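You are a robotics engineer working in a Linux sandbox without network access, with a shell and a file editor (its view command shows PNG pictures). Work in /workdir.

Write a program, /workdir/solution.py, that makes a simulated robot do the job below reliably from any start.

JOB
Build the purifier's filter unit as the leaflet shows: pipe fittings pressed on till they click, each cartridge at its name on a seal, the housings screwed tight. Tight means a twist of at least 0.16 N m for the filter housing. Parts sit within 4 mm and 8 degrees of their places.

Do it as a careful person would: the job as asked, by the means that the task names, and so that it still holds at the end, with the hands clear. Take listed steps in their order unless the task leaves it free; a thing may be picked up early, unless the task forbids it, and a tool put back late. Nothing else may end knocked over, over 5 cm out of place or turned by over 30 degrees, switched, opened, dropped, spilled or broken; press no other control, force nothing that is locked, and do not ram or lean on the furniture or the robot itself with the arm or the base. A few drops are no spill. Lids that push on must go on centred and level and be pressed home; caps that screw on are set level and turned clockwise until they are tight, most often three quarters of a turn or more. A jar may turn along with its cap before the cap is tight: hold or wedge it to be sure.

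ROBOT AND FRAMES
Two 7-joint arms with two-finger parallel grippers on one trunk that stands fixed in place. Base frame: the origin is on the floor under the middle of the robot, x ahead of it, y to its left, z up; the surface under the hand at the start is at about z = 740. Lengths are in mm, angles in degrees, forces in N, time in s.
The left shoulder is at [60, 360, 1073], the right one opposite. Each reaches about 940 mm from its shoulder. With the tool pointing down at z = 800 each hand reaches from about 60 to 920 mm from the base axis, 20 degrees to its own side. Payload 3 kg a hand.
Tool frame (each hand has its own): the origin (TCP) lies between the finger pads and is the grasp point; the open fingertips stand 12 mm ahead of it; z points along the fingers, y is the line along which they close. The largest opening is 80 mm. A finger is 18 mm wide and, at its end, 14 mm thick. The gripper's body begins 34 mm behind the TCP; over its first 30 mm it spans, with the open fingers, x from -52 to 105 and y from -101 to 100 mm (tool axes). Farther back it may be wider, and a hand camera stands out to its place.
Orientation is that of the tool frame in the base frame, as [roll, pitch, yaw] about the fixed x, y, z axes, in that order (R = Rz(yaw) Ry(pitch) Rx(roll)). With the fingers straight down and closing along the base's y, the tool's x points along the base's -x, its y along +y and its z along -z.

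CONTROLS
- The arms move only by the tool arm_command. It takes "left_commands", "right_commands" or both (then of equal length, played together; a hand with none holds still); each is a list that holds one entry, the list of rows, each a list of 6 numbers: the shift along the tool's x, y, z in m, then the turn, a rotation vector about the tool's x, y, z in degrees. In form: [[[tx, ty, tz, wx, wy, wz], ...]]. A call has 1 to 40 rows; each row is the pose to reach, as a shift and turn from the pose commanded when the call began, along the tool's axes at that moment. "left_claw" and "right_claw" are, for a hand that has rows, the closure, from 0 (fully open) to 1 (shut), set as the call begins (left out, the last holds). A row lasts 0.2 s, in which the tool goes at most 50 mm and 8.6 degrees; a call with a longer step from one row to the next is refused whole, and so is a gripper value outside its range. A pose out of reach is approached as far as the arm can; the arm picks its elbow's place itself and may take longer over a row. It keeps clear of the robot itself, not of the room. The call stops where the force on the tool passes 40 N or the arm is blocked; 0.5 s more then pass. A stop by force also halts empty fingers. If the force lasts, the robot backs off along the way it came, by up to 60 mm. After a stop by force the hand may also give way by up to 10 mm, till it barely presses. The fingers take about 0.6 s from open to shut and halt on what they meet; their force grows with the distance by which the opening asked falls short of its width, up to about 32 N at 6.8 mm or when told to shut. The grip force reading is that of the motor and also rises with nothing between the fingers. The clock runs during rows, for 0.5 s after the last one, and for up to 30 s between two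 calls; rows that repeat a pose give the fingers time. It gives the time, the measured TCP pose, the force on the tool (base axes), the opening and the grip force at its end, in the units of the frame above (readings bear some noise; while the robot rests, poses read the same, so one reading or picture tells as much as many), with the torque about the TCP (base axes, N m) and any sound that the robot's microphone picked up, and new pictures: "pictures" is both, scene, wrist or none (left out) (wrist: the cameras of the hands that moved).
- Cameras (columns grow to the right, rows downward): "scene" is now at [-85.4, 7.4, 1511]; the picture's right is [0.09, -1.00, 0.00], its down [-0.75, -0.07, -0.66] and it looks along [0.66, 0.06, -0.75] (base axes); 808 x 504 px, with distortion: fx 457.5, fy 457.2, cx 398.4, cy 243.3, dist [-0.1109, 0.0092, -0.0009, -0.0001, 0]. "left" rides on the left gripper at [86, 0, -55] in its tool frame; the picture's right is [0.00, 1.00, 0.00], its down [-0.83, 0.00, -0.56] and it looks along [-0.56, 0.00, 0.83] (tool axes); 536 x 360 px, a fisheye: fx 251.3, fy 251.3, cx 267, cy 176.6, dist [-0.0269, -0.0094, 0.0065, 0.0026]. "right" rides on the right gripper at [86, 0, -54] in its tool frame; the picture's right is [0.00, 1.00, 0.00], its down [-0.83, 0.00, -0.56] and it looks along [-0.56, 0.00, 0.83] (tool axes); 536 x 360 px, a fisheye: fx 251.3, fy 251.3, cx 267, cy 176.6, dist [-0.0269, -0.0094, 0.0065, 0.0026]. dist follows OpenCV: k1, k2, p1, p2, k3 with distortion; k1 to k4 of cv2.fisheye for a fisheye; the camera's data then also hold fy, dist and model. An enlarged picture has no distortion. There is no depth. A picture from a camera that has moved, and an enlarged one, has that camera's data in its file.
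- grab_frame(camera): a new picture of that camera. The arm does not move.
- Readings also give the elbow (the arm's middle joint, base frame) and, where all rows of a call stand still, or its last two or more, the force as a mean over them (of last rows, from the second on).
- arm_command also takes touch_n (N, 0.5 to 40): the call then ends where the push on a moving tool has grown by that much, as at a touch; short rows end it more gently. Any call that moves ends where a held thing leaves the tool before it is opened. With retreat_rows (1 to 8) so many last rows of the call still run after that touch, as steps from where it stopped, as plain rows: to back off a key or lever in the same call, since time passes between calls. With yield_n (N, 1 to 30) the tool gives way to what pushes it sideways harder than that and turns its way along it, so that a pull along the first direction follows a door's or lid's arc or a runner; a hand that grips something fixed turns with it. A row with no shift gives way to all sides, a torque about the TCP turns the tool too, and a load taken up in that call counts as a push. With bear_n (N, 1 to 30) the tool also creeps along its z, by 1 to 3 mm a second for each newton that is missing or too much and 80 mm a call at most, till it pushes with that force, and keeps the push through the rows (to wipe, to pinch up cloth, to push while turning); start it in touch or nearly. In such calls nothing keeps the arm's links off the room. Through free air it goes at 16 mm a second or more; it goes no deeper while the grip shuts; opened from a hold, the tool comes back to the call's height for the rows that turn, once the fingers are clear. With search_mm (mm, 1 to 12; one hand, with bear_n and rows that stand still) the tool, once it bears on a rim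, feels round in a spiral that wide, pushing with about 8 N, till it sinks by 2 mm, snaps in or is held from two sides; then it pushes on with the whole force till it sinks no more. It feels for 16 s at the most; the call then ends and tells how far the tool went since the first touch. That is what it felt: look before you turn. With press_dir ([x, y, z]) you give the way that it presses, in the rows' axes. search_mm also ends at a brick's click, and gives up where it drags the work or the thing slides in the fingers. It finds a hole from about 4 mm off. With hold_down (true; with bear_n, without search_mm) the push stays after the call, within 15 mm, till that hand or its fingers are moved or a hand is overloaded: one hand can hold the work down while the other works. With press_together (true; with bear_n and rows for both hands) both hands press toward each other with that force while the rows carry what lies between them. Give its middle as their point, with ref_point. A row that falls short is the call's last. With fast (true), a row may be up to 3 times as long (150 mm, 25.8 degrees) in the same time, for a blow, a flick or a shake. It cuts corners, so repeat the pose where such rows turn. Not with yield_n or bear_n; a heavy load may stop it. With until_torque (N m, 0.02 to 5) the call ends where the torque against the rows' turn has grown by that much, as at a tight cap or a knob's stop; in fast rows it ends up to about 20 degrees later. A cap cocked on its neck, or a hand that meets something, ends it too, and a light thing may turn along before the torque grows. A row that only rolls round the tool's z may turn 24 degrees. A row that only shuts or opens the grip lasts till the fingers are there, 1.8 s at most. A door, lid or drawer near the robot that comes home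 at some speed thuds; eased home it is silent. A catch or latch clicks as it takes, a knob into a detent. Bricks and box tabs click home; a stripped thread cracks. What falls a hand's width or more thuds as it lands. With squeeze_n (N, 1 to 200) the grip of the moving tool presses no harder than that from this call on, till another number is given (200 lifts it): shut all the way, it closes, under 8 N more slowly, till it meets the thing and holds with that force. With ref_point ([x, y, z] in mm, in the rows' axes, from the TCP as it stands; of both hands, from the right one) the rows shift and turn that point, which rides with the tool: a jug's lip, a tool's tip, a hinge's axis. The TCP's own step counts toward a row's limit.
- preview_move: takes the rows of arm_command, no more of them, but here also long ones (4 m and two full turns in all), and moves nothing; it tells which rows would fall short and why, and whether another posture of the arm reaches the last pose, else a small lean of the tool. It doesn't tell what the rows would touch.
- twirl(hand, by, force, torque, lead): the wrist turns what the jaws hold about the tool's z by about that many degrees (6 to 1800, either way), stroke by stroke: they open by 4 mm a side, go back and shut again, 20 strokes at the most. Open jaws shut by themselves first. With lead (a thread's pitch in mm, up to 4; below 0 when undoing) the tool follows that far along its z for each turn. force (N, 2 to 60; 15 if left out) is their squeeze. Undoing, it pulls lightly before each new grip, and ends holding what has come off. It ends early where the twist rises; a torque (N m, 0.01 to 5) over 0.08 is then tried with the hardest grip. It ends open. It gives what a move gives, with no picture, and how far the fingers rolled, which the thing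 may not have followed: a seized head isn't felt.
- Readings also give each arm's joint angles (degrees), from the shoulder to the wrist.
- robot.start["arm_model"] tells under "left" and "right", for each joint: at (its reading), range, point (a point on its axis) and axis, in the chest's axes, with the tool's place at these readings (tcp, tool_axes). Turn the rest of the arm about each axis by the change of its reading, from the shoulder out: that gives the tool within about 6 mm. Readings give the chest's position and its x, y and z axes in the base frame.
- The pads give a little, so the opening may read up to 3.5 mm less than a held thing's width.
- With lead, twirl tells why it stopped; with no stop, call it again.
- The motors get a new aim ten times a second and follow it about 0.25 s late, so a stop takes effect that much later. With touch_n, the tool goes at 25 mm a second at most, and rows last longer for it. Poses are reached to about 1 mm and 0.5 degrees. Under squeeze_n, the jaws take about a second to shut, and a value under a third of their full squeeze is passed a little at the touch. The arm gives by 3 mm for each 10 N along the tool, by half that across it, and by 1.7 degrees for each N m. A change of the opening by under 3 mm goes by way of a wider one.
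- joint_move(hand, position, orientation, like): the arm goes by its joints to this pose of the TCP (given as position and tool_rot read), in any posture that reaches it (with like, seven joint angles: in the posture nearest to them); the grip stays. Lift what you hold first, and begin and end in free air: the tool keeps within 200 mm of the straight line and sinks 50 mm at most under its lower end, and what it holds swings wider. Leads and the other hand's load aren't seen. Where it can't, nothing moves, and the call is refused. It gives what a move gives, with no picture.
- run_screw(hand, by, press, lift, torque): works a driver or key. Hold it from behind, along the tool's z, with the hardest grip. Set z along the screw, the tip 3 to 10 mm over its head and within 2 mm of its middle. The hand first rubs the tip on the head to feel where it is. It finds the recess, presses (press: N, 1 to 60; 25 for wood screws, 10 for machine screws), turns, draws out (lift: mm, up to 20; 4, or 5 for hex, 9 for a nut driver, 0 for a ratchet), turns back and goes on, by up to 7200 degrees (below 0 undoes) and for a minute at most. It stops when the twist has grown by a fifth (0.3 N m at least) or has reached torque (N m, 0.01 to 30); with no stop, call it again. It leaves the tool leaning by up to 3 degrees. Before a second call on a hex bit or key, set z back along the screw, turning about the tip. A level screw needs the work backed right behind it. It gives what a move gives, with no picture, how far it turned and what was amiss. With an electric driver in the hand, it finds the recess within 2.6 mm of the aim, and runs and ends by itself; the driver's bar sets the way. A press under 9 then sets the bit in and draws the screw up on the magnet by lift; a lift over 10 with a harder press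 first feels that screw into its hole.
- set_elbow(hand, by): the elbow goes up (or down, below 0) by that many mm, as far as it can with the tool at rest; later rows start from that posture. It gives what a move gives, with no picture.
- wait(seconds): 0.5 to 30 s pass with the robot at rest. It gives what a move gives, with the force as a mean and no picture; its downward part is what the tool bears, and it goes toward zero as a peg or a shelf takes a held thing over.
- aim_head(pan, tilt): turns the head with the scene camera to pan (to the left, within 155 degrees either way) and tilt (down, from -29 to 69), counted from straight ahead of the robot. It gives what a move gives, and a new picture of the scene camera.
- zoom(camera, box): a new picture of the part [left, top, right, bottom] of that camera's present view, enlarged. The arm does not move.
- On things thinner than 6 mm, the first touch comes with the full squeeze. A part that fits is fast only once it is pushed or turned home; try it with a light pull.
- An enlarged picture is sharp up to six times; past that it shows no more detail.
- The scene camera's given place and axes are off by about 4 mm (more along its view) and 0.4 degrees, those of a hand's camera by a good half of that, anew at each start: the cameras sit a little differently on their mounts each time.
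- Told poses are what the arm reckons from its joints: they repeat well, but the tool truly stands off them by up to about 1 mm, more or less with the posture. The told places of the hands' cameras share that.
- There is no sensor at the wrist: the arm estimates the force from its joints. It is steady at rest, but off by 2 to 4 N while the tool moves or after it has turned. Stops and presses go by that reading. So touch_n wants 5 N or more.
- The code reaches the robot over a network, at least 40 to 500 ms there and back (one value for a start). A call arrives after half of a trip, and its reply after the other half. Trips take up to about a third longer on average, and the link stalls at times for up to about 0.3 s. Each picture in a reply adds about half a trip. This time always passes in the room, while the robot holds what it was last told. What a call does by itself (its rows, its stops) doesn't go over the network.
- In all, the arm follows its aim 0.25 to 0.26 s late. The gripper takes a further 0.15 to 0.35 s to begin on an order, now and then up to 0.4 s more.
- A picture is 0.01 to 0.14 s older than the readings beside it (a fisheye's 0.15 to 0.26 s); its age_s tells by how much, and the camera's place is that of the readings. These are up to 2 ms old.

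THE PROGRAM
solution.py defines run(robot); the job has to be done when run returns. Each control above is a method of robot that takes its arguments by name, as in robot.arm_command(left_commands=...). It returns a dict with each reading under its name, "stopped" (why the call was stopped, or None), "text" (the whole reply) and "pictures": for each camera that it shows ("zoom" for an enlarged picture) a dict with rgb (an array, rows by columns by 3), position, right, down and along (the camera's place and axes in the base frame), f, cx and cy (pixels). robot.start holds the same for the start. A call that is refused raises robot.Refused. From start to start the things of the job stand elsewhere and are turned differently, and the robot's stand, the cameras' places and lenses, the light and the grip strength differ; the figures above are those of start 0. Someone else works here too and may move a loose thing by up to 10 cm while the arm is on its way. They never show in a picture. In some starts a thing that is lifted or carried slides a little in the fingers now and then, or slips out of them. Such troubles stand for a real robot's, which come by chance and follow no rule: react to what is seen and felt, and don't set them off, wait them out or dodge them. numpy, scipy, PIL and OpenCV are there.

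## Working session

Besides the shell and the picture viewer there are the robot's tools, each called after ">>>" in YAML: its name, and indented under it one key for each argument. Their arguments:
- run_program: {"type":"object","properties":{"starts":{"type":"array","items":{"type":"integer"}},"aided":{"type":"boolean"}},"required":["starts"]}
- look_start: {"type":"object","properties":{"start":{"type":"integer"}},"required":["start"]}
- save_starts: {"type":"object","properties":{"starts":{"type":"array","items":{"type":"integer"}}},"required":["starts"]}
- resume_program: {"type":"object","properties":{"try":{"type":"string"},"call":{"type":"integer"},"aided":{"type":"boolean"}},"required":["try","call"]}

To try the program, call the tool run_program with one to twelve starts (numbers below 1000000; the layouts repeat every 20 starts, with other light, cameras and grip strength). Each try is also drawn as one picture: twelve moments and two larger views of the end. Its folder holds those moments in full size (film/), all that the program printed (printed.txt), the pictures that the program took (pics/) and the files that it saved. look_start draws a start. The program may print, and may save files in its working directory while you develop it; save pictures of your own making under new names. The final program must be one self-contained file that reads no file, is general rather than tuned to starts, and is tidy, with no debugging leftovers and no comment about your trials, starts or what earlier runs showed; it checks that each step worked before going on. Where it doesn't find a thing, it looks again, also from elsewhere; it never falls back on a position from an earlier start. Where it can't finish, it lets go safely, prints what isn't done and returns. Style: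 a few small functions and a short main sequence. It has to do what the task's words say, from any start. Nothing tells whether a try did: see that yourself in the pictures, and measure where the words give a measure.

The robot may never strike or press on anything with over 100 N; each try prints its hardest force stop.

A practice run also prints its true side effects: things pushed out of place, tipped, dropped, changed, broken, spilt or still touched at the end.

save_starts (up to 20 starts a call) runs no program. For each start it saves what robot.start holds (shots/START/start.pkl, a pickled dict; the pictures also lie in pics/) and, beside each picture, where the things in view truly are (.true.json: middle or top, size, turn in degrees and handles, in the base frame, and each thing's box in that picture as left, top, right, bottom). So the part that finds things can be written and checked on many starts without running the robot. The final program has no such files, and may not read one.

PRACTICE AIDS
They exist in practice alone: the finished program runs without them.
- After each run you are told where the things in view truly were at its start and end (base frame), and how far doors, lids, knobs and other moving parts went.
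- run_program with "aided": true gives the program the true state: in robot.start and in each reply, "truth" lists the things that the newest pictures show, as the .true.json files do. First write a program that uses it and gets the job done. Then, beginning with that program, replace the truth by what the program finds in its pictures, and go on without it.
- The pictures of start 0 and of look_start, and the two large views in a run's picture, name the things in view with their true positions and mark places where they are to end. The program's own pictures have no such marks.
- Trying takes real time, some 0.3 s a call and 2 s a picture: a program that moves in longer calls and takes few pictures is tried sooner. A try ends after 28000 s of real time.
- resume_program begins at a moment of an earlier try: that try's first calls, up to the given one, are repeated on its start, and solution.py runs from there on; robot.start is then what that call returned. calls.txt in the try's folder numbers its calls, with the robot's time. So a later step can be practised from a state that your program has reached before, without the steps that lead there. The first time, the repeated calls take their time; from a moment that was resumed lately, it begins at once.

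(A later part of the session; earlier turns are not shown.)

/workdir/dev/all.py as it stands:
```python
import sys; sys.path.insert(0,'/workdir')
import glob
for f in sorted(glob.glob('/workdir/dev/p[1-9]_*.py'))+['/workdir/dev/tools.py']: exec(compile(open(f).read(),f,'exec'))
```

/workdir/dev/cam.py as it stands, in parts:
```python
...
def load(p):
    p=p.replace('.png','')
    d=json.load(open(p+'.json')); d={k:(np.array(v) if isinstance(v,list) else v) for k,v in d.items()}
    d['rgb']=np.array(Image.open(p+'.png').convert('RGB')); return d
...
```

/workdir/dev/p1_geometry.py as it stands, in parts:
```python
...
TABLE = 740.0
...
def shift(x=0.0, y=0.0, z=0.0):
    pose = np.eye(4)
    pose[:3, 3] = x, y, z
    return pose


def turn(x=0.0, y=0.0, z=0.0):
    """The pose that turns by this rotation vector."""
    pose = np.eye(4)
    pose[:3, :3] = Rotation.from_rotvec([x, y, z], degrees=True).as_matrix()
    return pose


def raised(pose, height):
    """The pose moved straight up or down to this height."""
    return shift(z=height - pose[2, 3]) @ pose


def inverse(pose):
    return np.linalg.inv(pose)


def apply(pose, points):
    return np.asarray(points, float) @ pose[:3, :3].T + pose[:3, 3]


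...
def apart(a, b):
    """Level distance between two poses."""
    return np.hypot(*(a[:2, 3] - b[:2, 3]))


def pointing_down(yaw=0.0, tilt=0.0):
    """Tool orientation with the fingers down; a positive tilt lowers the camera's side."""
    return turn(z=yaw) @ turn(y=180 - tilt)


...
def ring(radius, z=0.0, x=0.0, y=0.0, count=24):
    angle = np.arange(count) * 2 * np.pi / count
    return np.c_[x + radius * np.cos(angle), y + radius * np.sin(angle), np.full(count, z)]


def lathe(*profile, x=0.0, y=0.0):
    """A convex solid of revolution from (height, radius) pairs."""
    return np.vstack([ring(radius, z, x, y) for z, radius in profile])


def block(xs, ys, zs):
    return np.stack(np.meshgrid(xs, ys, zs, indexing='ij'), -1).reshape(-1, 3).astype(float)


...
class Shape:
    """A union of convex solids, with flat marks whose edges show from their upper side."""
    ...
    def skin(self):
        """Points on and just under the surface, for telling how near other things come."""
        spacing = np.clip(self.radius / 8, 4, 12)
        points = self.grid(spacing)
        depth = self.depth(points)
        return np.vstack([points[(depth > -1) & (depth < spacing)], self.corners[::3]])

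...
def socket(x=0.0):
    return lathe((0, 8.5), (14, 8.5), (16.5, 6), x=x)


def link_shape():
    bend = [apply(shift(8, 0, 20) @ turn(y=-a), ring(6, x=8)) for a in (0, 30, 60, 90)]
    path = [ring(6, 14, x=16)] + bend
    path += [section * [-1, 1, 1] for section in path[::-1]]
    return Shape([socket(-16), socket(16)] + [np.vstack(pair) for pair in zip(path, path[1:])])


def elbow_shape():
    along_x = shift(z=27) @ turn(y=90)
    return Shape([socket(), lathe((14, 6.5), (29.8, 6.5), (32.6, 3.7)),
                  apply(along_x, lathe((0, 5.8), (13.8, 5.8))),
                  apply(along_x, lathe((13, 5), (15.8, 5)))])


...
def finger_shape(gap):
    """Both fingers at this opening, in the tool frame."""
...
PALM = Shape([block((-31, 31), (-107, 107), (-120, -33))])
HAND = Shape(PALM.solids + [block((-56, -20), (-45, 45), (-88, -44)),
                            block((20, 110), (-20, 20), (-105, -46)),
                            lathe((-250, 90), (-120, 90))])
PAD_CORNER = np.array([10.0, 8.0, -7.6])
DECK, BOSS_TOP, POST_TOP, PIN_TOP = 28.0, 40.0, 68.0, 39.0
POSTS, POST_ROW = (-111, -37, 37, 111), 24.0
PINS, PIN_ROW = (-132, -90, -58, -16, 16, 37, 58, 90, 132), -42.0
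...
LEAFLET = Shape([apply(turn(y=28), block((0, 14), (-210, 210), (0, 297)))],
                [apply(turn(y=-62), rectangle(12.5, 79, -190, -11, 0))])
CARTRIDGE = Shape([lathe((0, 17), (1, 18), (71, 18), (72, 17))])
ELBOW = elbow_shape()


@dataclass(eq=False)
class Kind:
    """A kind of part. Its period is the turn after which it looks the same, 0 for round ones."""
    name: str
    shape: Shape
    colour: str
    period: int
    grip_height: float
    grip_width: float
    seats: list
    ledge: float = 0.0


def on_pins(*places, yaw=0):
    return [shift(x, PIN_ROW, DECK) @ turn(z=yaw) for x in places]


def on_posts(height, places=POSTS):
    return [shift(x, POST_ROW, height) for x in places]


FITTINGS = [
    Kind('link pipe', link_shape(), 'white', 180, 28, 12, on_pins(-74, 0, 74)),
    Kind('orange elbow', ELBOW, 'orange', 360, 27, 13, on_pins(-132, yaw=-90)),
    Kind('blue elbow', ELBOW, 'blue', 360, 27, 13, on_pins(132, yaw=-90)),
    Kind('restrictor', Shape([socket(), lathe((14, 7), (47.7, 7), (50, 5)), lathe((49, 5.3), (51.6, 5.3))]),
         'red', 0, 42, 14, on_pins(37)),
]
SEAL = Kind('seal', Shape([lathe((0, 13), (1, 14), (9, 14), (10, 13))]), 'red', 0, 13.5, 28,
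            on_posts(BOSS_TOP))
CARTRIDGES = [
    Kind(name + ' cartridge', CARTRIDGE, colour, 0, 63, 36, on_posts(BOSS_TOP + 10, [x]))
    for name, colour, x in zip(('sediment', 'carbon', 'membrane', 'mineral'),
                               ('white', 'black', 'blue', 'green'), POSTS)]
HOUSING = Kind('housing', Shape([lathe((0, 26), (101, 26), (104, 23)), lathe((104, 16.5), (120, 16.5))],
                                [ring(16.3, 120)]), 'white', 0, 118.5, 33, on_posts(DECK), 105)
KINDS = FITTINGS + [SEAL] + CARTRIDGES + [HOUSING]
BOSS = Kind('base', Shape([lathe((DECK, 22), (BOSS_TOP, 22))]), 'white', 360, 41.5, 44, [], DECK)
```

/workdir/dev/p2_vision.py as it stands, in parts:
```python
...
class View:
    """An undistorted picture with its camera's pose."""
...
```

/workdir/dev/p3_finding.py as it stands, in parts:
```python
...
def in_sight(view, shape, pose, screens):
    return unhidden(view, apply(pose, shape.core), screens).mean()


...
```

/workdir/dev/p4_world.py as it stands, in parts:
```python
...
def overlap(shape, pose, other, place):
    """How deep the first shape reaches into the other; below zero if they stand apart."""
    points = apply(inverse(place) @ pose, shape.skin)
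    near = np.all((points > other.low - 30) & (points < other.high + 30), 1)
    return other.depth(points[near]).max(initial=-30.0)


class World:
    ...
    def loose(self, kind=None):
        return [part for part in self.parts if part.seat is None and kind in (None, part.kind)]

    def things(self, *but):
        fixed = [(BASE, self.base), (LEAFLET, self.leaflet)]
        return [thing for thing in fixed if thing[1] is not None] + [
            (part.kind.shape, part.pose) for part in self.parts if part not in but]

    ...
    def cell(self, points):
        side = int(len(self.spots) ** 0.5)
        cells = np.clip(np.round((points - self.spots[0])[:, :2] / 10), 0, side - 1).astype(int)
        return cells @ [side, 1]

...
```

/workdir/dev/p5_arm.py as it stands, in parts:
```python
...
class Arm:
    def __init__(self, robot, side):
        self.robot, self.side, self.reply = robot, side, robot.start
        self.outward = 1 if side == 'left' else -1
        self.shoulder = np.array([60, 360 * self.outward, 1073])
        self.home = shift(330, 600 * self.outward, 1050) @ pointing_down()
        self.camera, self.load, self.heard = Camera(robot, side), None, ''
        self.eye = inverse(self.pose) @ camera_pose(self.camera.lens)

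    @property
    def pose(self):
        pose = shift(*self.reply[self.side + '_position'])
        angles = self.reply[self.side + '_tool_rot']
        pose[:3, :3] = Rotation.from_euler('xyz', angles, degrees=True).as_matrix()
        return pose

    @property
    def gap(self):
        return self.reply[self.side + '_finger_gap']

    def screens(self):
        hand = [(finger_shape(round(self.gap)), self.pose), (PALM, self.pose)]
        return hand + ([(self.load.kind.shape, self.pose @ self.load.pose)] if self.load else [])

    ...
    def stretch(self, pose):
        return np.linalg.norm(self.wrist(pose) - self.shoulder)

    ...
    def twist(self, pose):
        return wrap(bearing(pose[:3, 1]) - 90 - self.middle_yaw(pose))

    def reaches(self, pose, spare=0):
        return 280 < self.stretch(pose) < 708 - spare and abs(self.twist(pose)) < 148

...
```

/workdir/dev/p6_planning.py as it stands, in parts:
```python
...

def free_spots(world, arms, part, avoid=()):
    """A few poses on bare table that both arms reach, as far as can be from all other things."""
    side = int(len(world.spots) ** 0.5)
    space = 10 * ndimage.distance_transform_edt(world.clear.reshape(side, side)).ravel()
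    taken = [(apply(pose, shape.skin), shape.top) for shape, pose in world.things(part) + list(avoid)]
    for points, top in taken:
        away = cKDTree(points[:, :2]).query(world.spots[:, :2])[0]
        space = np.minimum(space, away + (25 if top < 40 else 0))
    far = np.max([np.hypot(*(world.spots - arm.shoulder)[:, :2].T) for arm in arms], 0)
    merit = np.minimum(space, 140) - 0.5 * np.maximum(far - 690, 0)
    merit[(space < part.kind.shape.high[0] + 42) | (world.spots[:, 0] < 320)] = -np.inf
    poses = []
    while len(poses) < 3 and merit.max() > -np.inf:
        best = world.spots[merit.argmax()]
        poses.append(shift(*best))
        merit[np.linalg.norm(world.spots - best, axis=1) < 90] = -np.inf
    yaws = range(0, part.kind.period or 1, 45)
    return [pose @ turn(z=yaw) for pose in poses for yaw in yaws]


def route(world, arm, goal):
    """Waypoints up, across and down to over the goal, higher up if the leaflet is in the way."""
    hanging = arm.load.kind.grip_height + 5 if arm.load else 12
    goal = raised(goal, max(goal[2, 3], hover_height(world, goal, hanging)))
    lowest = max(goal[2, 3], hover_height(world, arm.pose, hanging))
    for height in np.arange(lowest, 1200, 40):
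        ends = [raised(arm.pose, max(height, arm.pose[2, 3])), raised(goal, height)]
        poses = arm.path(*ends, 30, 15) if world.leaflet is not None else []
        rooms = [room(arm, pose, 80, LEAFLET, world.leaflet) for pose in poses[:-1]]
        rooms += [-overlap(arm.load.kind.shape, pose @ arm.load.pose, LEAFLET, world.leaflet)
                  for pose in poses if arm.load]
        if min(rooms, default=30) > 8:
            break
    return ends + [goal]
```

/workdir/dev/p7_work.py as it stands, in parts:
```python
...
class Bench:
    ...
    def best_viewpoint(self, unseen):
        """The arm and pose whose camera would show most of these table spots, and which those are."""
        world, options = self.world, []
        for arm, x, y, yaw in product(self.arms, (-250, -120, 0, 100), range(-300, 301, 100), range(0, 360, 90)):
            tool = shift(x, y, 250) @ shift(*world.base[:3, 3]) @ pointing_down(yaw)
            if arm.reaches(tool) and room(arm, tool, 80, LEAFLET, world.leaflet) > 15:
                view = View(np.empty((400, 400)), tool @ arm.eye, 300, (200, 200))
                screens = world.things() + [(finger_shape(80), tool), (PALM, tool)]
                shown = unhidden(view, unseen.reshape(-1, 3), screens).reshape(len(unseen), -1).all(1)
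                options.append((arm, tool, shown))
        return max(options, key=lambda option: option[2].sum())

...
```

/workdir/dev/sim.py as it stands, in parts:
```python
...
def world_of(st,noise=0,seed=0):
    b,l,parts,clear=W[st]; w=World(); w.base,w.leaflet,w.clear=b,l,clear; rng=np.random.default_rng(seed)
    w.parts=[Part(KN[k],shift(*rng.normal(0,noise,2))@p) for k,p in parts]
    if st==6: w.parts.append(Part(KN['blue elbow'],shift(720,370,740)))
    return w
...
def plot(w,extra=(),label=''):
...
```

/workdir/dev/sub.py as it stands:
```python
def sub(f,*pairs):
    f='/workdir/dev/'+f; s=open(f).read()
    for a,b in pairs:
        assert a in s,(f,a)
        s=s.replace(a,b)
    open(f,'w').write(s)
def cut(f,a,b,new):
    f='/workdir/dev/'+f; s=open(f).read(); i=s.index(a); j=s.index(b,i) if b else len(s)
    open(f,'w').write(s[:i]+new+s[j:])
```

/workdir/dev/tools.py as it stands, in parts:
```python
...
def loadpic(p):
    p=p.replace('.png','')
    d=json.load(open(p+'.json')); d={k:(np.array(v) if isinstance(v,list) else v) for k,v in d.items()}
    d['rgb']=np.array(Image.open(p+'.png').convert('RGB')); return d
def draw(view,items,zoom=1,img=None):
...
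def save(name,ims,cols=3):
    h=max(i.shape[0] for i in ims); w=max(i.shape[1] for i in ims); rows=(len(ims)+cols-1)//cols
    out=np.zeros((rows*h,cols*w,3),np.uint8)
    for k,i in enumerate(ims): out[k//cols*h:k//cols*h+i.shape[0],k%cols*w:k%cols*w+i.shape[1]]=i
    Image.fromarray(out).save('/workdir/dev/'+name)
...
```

View /workdir/dev/a.png

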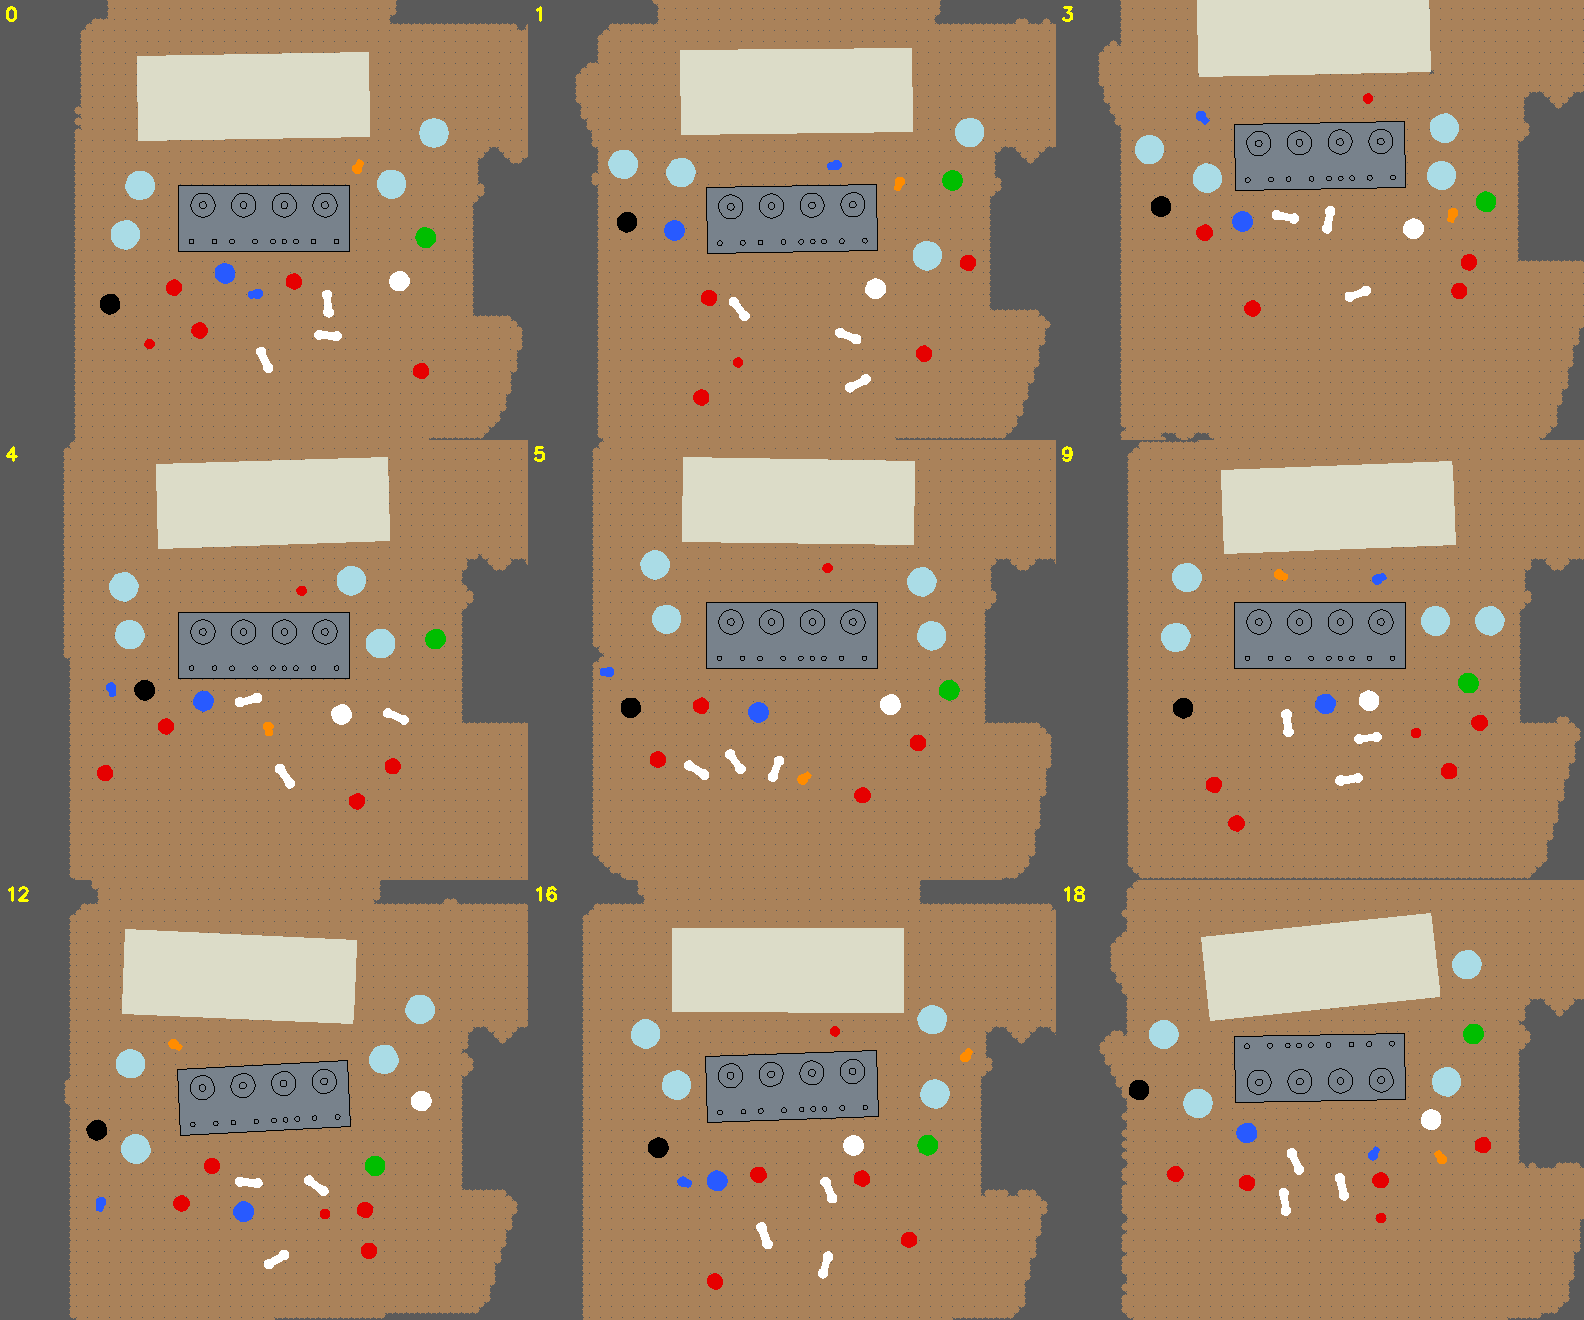

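```bash
cd /workdir
ls runs/002_start0/pics runs/003_start0/pics runs/004_start0/pics runs/005_start0/pics | grep -v json | tr '\n' ' '; python3 - <<'EOF'
import json,glob
for f in sorted(glob.glob('/workdir/runs/00[2-5]_start0/pics/*zoom.json')):
    if 'true' in f: continue
    d=json.load(open(f))
    if d['position'][2]>1400: print(f[14:],d['position'],d['f'])
EOF
ls runs/011_start3/film
```

```text
runs/002_start0/pics: 000_left.png 000_right.png 000_scene.png 001_zoom.png 002_zoom.png 003_zoom.png 004_left.png 004_scene.png 005_zoom.png 006_zoom.png 007_zoom.png 008_zoom.png 009_zoom.png  runs/003_start0/pics: 000_left.png 000_right.png 000_scene.png 001_zoom.png 003_left.png 003_scene.png 004_zoom.png 005_left.png 006_zoom.png 007_left.png 008_zoom.png 009_left.png 011_zoom.png 013_scene.png 014_scene.png 015_zoom.png 016_scene.png 017_zoom.png  runs/004_start0/pics: 000_left.png 000_right.png 000_scene.png 006_right.png 007_zoom.png 010_zoom.png 012_zoom.png 015_zoom.png 021_left.png 022_zoom.png 027_left.png 028_zoom.png 032_left.png 033_zoom.png 038_left.png 039_zoom.png 044_left.png 045_zoom.png 049_left.png 050_zoom.png  runs/005_start0/pics: 000_left.png 000_right.png 000_scene.png 015_zoom.png 021_zoom.png 040_zoom.png 065_zoom.png 082_zoom.png 088_zoom.png 109_zoom.png 132_zoom.png 135_zoom.png 144_zoom.png 002_start0/pics/001_zoom.json [-85.4, 7.4, 1511.0] 1480.4
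002_start0/pics/002_zoom.json [-85.4, 7.4, 1511.0] 2290.9
002_start0/pics/003_zoom.json [-85.4, 7.4, 1511.0] 2546.4
002_start0/pics/005_zoom.json [-85.4, 7.3, 1511.0] 1480.4
002_start0/pics/006_zoom.json [-85.4, 7.3, 1511.0] 3145.8
002_start0/pics/007_zoom.json [-85.4, 7.4, 1511.0] 3092.4
002_start0/pics/008_zoom.json [-85.4, 7.4, 1511.0] 3222.9
002_start0/pics/009_zoom.json [-85.4, 7.4, 1511.0] 3214.2
003_start0/pics/001_zoom.json [-85.4, 7.4, 1511.0] 2546.4
003_start0/pics/015_zoom.json [-80.7, 14.5, 1520.6] 1266.4
003_start0/pics/017_zoom.json [-80.7, 14.6, 1520.6] 1266.4
005_start0/pics/144_zoom.json [-85.6, 7.4, 1511.0] 1907.8
00_0s.png
01_19s.png
02_68s.png
03_103s.png
04_130s.png
05_172s.png
06_218s.png
07_280s.png
08_354s.png
09_462s.png
10_584s.png
11_691s.png
```

View /workdir/start0/pics/000_scene.png

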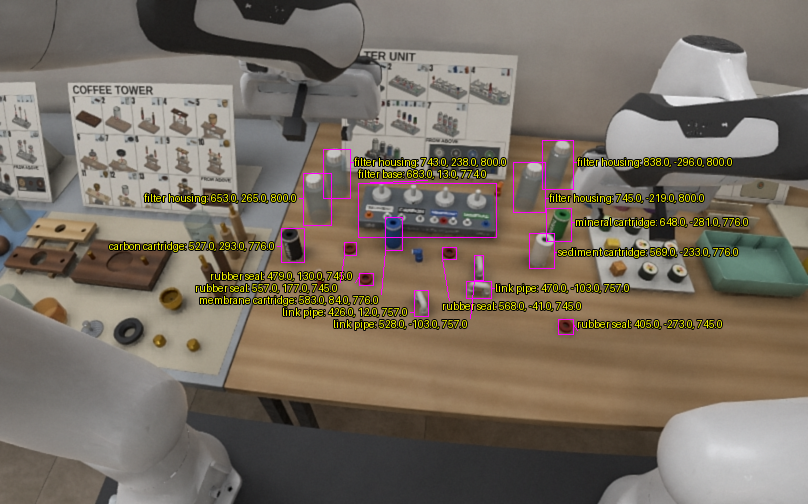

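```bash
cd /workdir; ls runs/003_start0; grep -n "position\|tool_rot" runs/003_start0/printed.txt | tail -8 | cut -c1-200; tail -22 dev/e2.py; python3 - <<'EOF'
from PIL import Image
a=[Image.open(f'/workdir/runs/003_start0/pics/{n}_zoom.png') for n in ('015','017')]
print([i.size for i in a]); o=Image.new('RGB',(sum(i.width for i in a),a[0].height)); o.paste(a[0]); o.paste(a[1],(a[0].width,0)); o.save('/workdir/dev/a.png')
EOF
```

```text
calls.txt
film
film.png
pics
printed.txt
solution.py
5:dict_keys(['stopped', 'text', 't', 'left_position', 'left_tool_rot', 'left_wrist_force', 'left_moment', 'left_finger_gap', 'left_gripper_force', 'left_joint angles', 'left_elbow', 'right_position', 
    print(p,Rot.from_matrix(R).as_euler('xyz',degrees=True))
    # camera below the hand
    b.move('right',[470,-150,1090],down(90,56)); b.brief('right')
    robot.grab_frame(camera='right')
    robot.zoom(camera='right',box=[148,57,388,297])
    b.move('left',[500,100,1000],down(90)); b.brief('left')
    robot.zoom(camera='right',box=[148,57,388,297])
    b.move('left',[500,100,1000],down(-90),claw=0.7); b.brief('left')
    robot.zoom(camera='right',box=[148,57,388,297])
    b.move('left',[500,100,1000],down(0),claw=1); b.brief('left')
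    robot.zoom(camera='left',box=[208,200,328,320])
    b.move('left',[500,100,1000],down(0),claw=0); b.brief('left')
    b.move('right',[400,-400,1050],down(0))
    def see(h,tgt,half):
        pic=robot.grab_frame(camera=h)['pictures'][h]
        d=np.array(tgt)-pic['position']; x,y,z=d@pic['right'],d@pic['down'],d@pic['along']
        th=np.arctan2(np.hypot(x,y),z); u=pic['cx']+pic['f']*th*x/np.hypot(x,y); v=pic['cy']+pic['f']*th*y/np.hypot(x,y)
        robot.zoom(camera=h,box=[int(max(0,u-half)),int(max(0,v-half)),int(min(536,u+half)),int(min(360,v+half))])
    for tgt,at,half in [([426,12,757],[350,12,830],45),([470,-103,757],[400,-103,830],45),([560,28,757],[490,28,850],45),([470,220,765],[380,220,830],45),([653,265,800],[530,200,900],80),([583,84,776],[500,84,880],60)]:
        b.move('left',at[:2]+[900],down(0)); b.move('left',at,down(0)); b.brief('left')
        see('left',tgt,half)
        b.move('left',at[:2]+[900],down(0));
[(808, 507), (808, 507)]
```

View /workdir/dev/a.png

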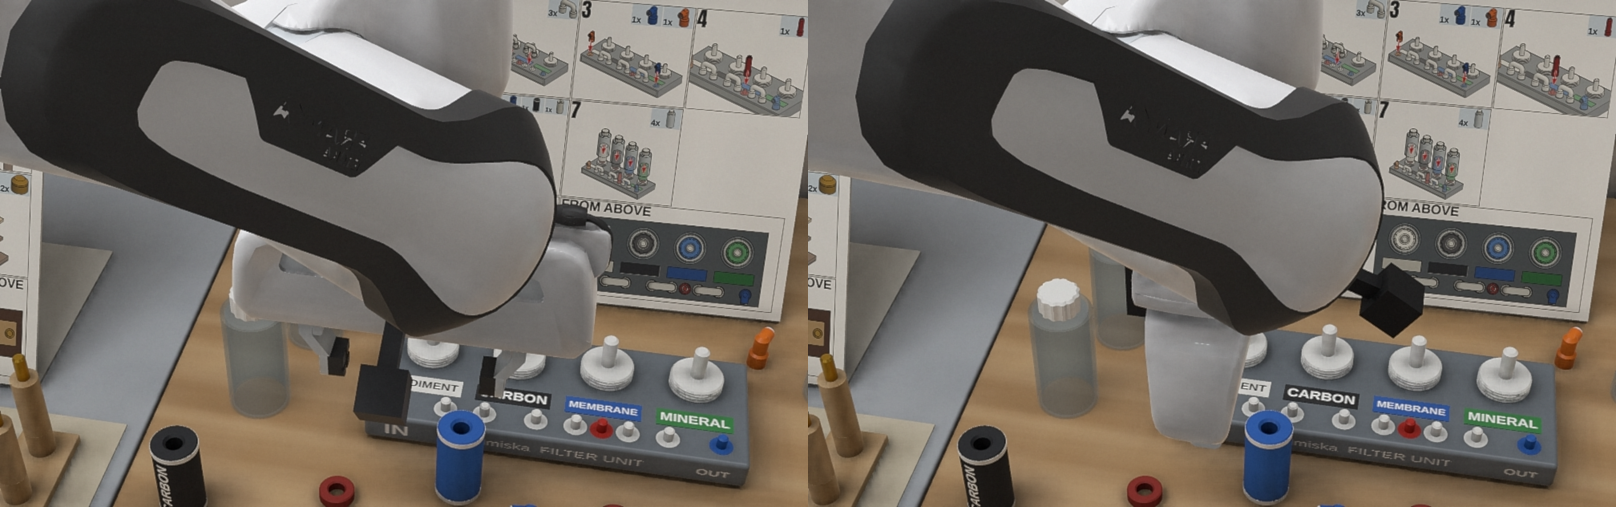

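```bash
cd /workdir; cat > dev/t20.py <<'EOF'
exec(open('/workdir/dev/all.py').read())
ims=[]
for n,yaw,gap in (('007',90,80),('010',-90,24)):
    v=View.of(loadpic(f'runs/004_start0/pics/{n}_zoom'),gain=np.float32(1.3)); P=shift(500,100,1000)@pointing_down(yaw)
    im=draw(v,[(Shape([s]),P) for s in HAND.solids]+[(finger_shape(gap),P)],zoom=1.4); ims.append(im)
save('a.png',ims,2)
EOF
python3 dev/t20.py
```

```text
(no output)
```

View /workdir/dev/a.png

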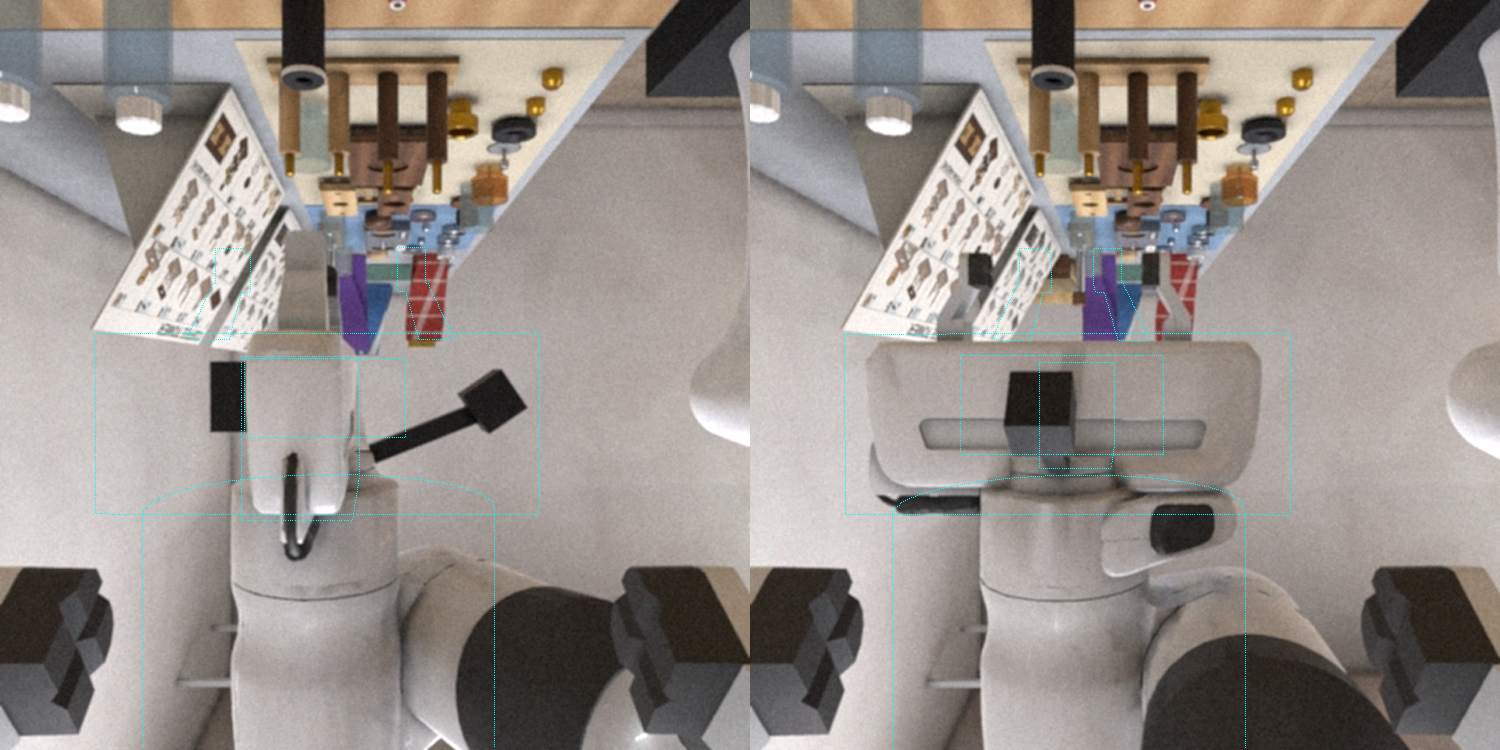

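```bash
cd /workdir/dev; python3 - <<'EOF'
from sub import *
cut('p1_geometry.py','PALM = ','PAD_CORNER','''PALM = Shape([np.vstack([block((-23, 23), (-100, 100), (-35,)), block((-30, 30), (-104, 104), (-50, -150))])])
HAND = Shape(PALM.solids + [block((-53, -20), (-45, 45), (-87, -46)),
                            block((20, 107), (-18, 18), (-102, -47)),
                            lathe((-260, 78), (-175, 78), (-112, 47))])
''')
cut('p1_geometry.py','@dataclass(eq=False)\nclass Kind',None,'''@dataclass(eq=False)
class Grip:
    """The tool's pose in the frame of the part that it holds, and the part's width there."""
    pose: np.ndarray
    width: float


@dataclass(eq=False)
class Kind:
    """A kind of part. Its period is the turn after which it looks the same, 0 for round ones.

    The first grip is the firm one; the others serve to fetch a part from a cramped place.
    The fingertips have to stay above the ledge.
    """
    name: str
    shape: Shape
    colour: str
    period: int
    grips: list
    seats: list
    ledge: float = 0.0


def across(width, *heights, place=np.eye(4)):
    return [Grip(shift(z=height) @ place, width) for height in heights]


def on_pins(*places, yaw=0):
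    return [shift(x, PIN_ROW, DECK) @ turn(z=yaw) for x in places]


def on_posts(height, places=POSTS):
    return [shift(x, POST_ROW, height) for x in places]


ELBOW_GRIPS = across(13, 27, 37.2) + across(22.3, 27, 37.2, place=shift(4.6) @ turn(z=90))
FITTINGS = [
    Kind('link pipe', link_shape(), 'white', 180, across(12, 28, 37.2), on_pins(-74, 0, 74)),
    Kind('orange elbow', ELBOW, 'orange', 360, ELBOW_GRIPS, on_pins(-132, yaw=-90)),
    Kind('blue elbow', ELBOW, 'blue', 360, ELBOW_GRIPS, on_pins(132, yaw=-90)),
    Kind('restrictor', RESTRICTOR, 'red', 0, across(14, 42, 50), on_pins(37)),
]
SEAL = Kind('seal', WASHER, 'red', 0, across(28, 13.5), on_posts(BOSS_TOP))
CARTRIDGES = [
    Kind(name + ' cartridge', CARTRIDGE, colour, 0, across(36, 63), on_posts(BOSS_TOP + 10, [x]))
    for name, colour, x in zip(('sediment', 'carbon', 'membrane', 'mineral'),
                               ('white', 'black', 'blue', 'green'), POSTS)]
HOUSING = Kind('housing', BOWL, 'white', 0, across(33, 118.5), on_posts(DECK), 105)
KINDS = FITTINGS + [SEAL] + CARTRIDGES + [HOUSING]
BOSS = Kind('base', Shape([lathe((DECK, 22), (BOSS_TOP, 22))]), 'white', 360, across(44, 41.5), [], DECK)
''')
sub('p1_geometry.py',('''ELBOW = elbow_shape()
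''','''ELBOW = elbow_shape()
RESTRICTOR = Shape([socket(), lathe((14, 7), (47.7, 7), (50, 5)), lathe((49, 5.3), (51.6, 5.3))])
WASHER = Shape([lathe((0, 13), (1, 14), (9, 14), (10, 13))])
BOWL = Shape([lathe((0, 26), (101, 26), (104, 23)), lathe((104, 16.5), (120, 16.5))], [ring(16.3, 120)])
'''))
cut('p6_planning.py','TILTS = ','def free_spots','''TILTS = (0, 15, -15, 30, -30, 42, -42, 55, -55)
FINGER_ROOM, MARGIN, BLOCKED = 12, 4, 100
FOREARM = Shape([lathe((-65, 35), (-35, 68), (35, 68), (65, 35))])


@dataclass
class Stance:
    """A tool pose for gripping a part, with its cost and the loose parts that are in its way."""
    cost: float = np.inf
    tool: np.ndarray = None
    blockers: list = ()


@dataclass
class Plan:
    """How one arm takes a part to a goal."""
    cost: float = np.inf
    arm: Arm = None
    part: Part = None
    grip: Grip = None
    goal: np.ndarray = None
    blockers: list = ()


def variants(kind, grip, tilt):
    """The grip from each side that the part allows, with the hand tilted."""
    tips = 12 * np.cos(np.radians(tilt)) + 9 * np.sin(np.radians(abs(tilt)))
    place = raised(grip.pose, max(grip.pose[2, 3], kind.ledge + tips + 1.5))
    yaws = range(0, 360, 180 if kind.period else 15)
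    return [Grip(place @ pointing_down(yaw, tilt), grip.width) for yaw in yaws]


def hover_height(world, tool, hanging=12):
    """The height from which the hand, and what hangs so far below it, pass over every part."""
    tallest = max([TABLE + BOWL.top] + [part.pose[2, 3] + part.kind.shape.top for part in world.parts])
    return tallest + 18 + max(hanging, -(HAND.corners @ tool[2, :3]).min())


def limbs(arm, tool, gap):
    """The shapes and poses of the fingers, the hand and the forearm."""
    wrist = arm.wrist(tool)
    inward = (arm.shoulder - wrist) / arm.stretch(tool)
    return [(finger_shape(round(gap)), shift(z=MARGIN) @ tool), (HAND, tool)] + [
        (FOREARM, shift(*(wrist + inward * along))) for along in (0, 90, 180)]


def room(bodies, shape, pose):
    """How far a thing stays from the nearest of these bodies."""
    return -max(overlap(shape, pose, *body) for body in bodies)


def rate(world, arm, part, pose, grip, margin=MARGIN):
    """The stance that grips the part at this pose; it costs more near things and limits."""
    tool = pose @ grip.pose
    hover = raised(tool, hover_height(world, tool, grip.pose[2, 3]))
    if not (arm.reaches(tool, margin) and arm.reaches(hover, margin)):
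        return Stance()
    bodies = limbs(arm, tool, grip.width + FINGER_ROOM)
    rooms = [room(bodies, *thing) for thing in world.things(part, *world.loose())]
    if min(rooms + [apply(tool, HAND.corners)[:, 2].min() - TABLE]) < margin:
        return Stance()
    others = [other for other in world.loose() if other is not part]
    rooms = [room(bodies, other.kind.shape, other.pose) for other in others] + rooms
    blockers = [other for other, left in zip(others, rooms) if left < margin]
    hand = np.vstack([apply(place, shape.skin[::4]) for shape, place in bodies[:2]])
    strange = np.clip(1 - (hand[:, 2] - TABLE) / 150, 0, 1) * ~world.clear[world.cell(hand)]
    screens = [(other.kind.shape, other.pose) for other in world.parts
               if other not in [part] + blockers and 30 < apart(other.pose, pose) < 130]
    view = View(np.empty((400, 400)), shift(z=25) @ tool @ arm.eye, 200, (200, 200))
    cost = (BLOCKED * len(blockers) + 1.5 * (18 - np.clip(min(rooms), MARGIN, 18))
            + 600 * strange.mean() + 50 * (1 - in_sight(view, part.kind.shape, pose, screens))
            + 4 * (arm.twist(tool) / 100) ** 2 + 0.2 * max(0, arm.stretch(tool) - 660))
    return Stance(cost, tool, blockers)


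def cheapest(options, default):
    return min(options, key=lambda option: option.cost, default=default)


def plan_move(world, arms, part, goals, grips, tilts):
    """Ways for one arm to take the part to one of the goals; tilts and weak grips cost more."""
    kind, plans = part.kind, []
    ends = [goal @ turn(z=yaw) for goal in goals for yaw in range(0, 360, kind.period or 15)]
    for grip, tilt, arm in product(grips, tilts, arms):
        extra, options = abs(tilt) + 35 * grips.index(grip), variants(kind, grip, tilt)
        if cheapest(plans, Plan()).cost < extra or room([(HAND, options[0].pose)], kind.shape, np.eye(4)) < 3:
            continue
        picks = [(rate(world, arm, part, part.pose, option), option) for option in options]
        for pick, option in sorted(picks, key=lambda entry: entry[0].cost)[:2 if kind.period else 1]:
            if pick.cost + extra < cheapest(plans, Plan()).cost + 20:
                place = cheapest((rate(world, arm, part, end, option) for end in ends), Stance())
                if place.cost < np.inf:
                    cost = pick.cost + place.cost + extra + 0.03 * apart(pick.tool, place.tool)
                    plans.append(Plan(cost, arm, part, option, place.tool @ inverse(option.pose),
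                                      pick.blockers + place.blockers))
    return plans


''')
sub('p6_planning.py',("hanging = arm.load.kind.grip_height + 5 if arm.load else 12","hanging = arm.grip.pose[2, 3] + 5 if arm.load else 12"),
("rooms = [room(arm, pose, 80, LEAFLET, world.leaflet) for","rooms = [room(limbs(arm, pose, 80), LEAFLET, world.leaflet) for"))
sub('p4_world.py',('''    points = apply(inverse(place) @ pose, shape.skin)
''','''    if np.linalg.norm(apply(pose, shape.centre) - apply(place, other.centre)) > shape.radius + other.radius + 30:
        return -30.0
    points = apply(inverse(place) @ pose, shape.skin)
'''))
sub('p5_arm.py',('280 < self.stretch(pose) < 708 - spare and abs(self.twist(pose)) < 148','280 < self.stretch(pose) < 714 - spare and abs(self.twist(pose)) < 152 - spare'),
('''    def screens(self):''','''    @property
    def grip(self):
        return Grip(inverse(self.load.pose), self.gap + 0.5)

    def screens(self):'''))
sub('p7_work.py',('room(arm, tool, 80, LEAFLET, world.leaflet)','room(limbs(arm, tool, 80), LEAFLET, world.leaflet)'))
EOF
```

```text
(no output)
```

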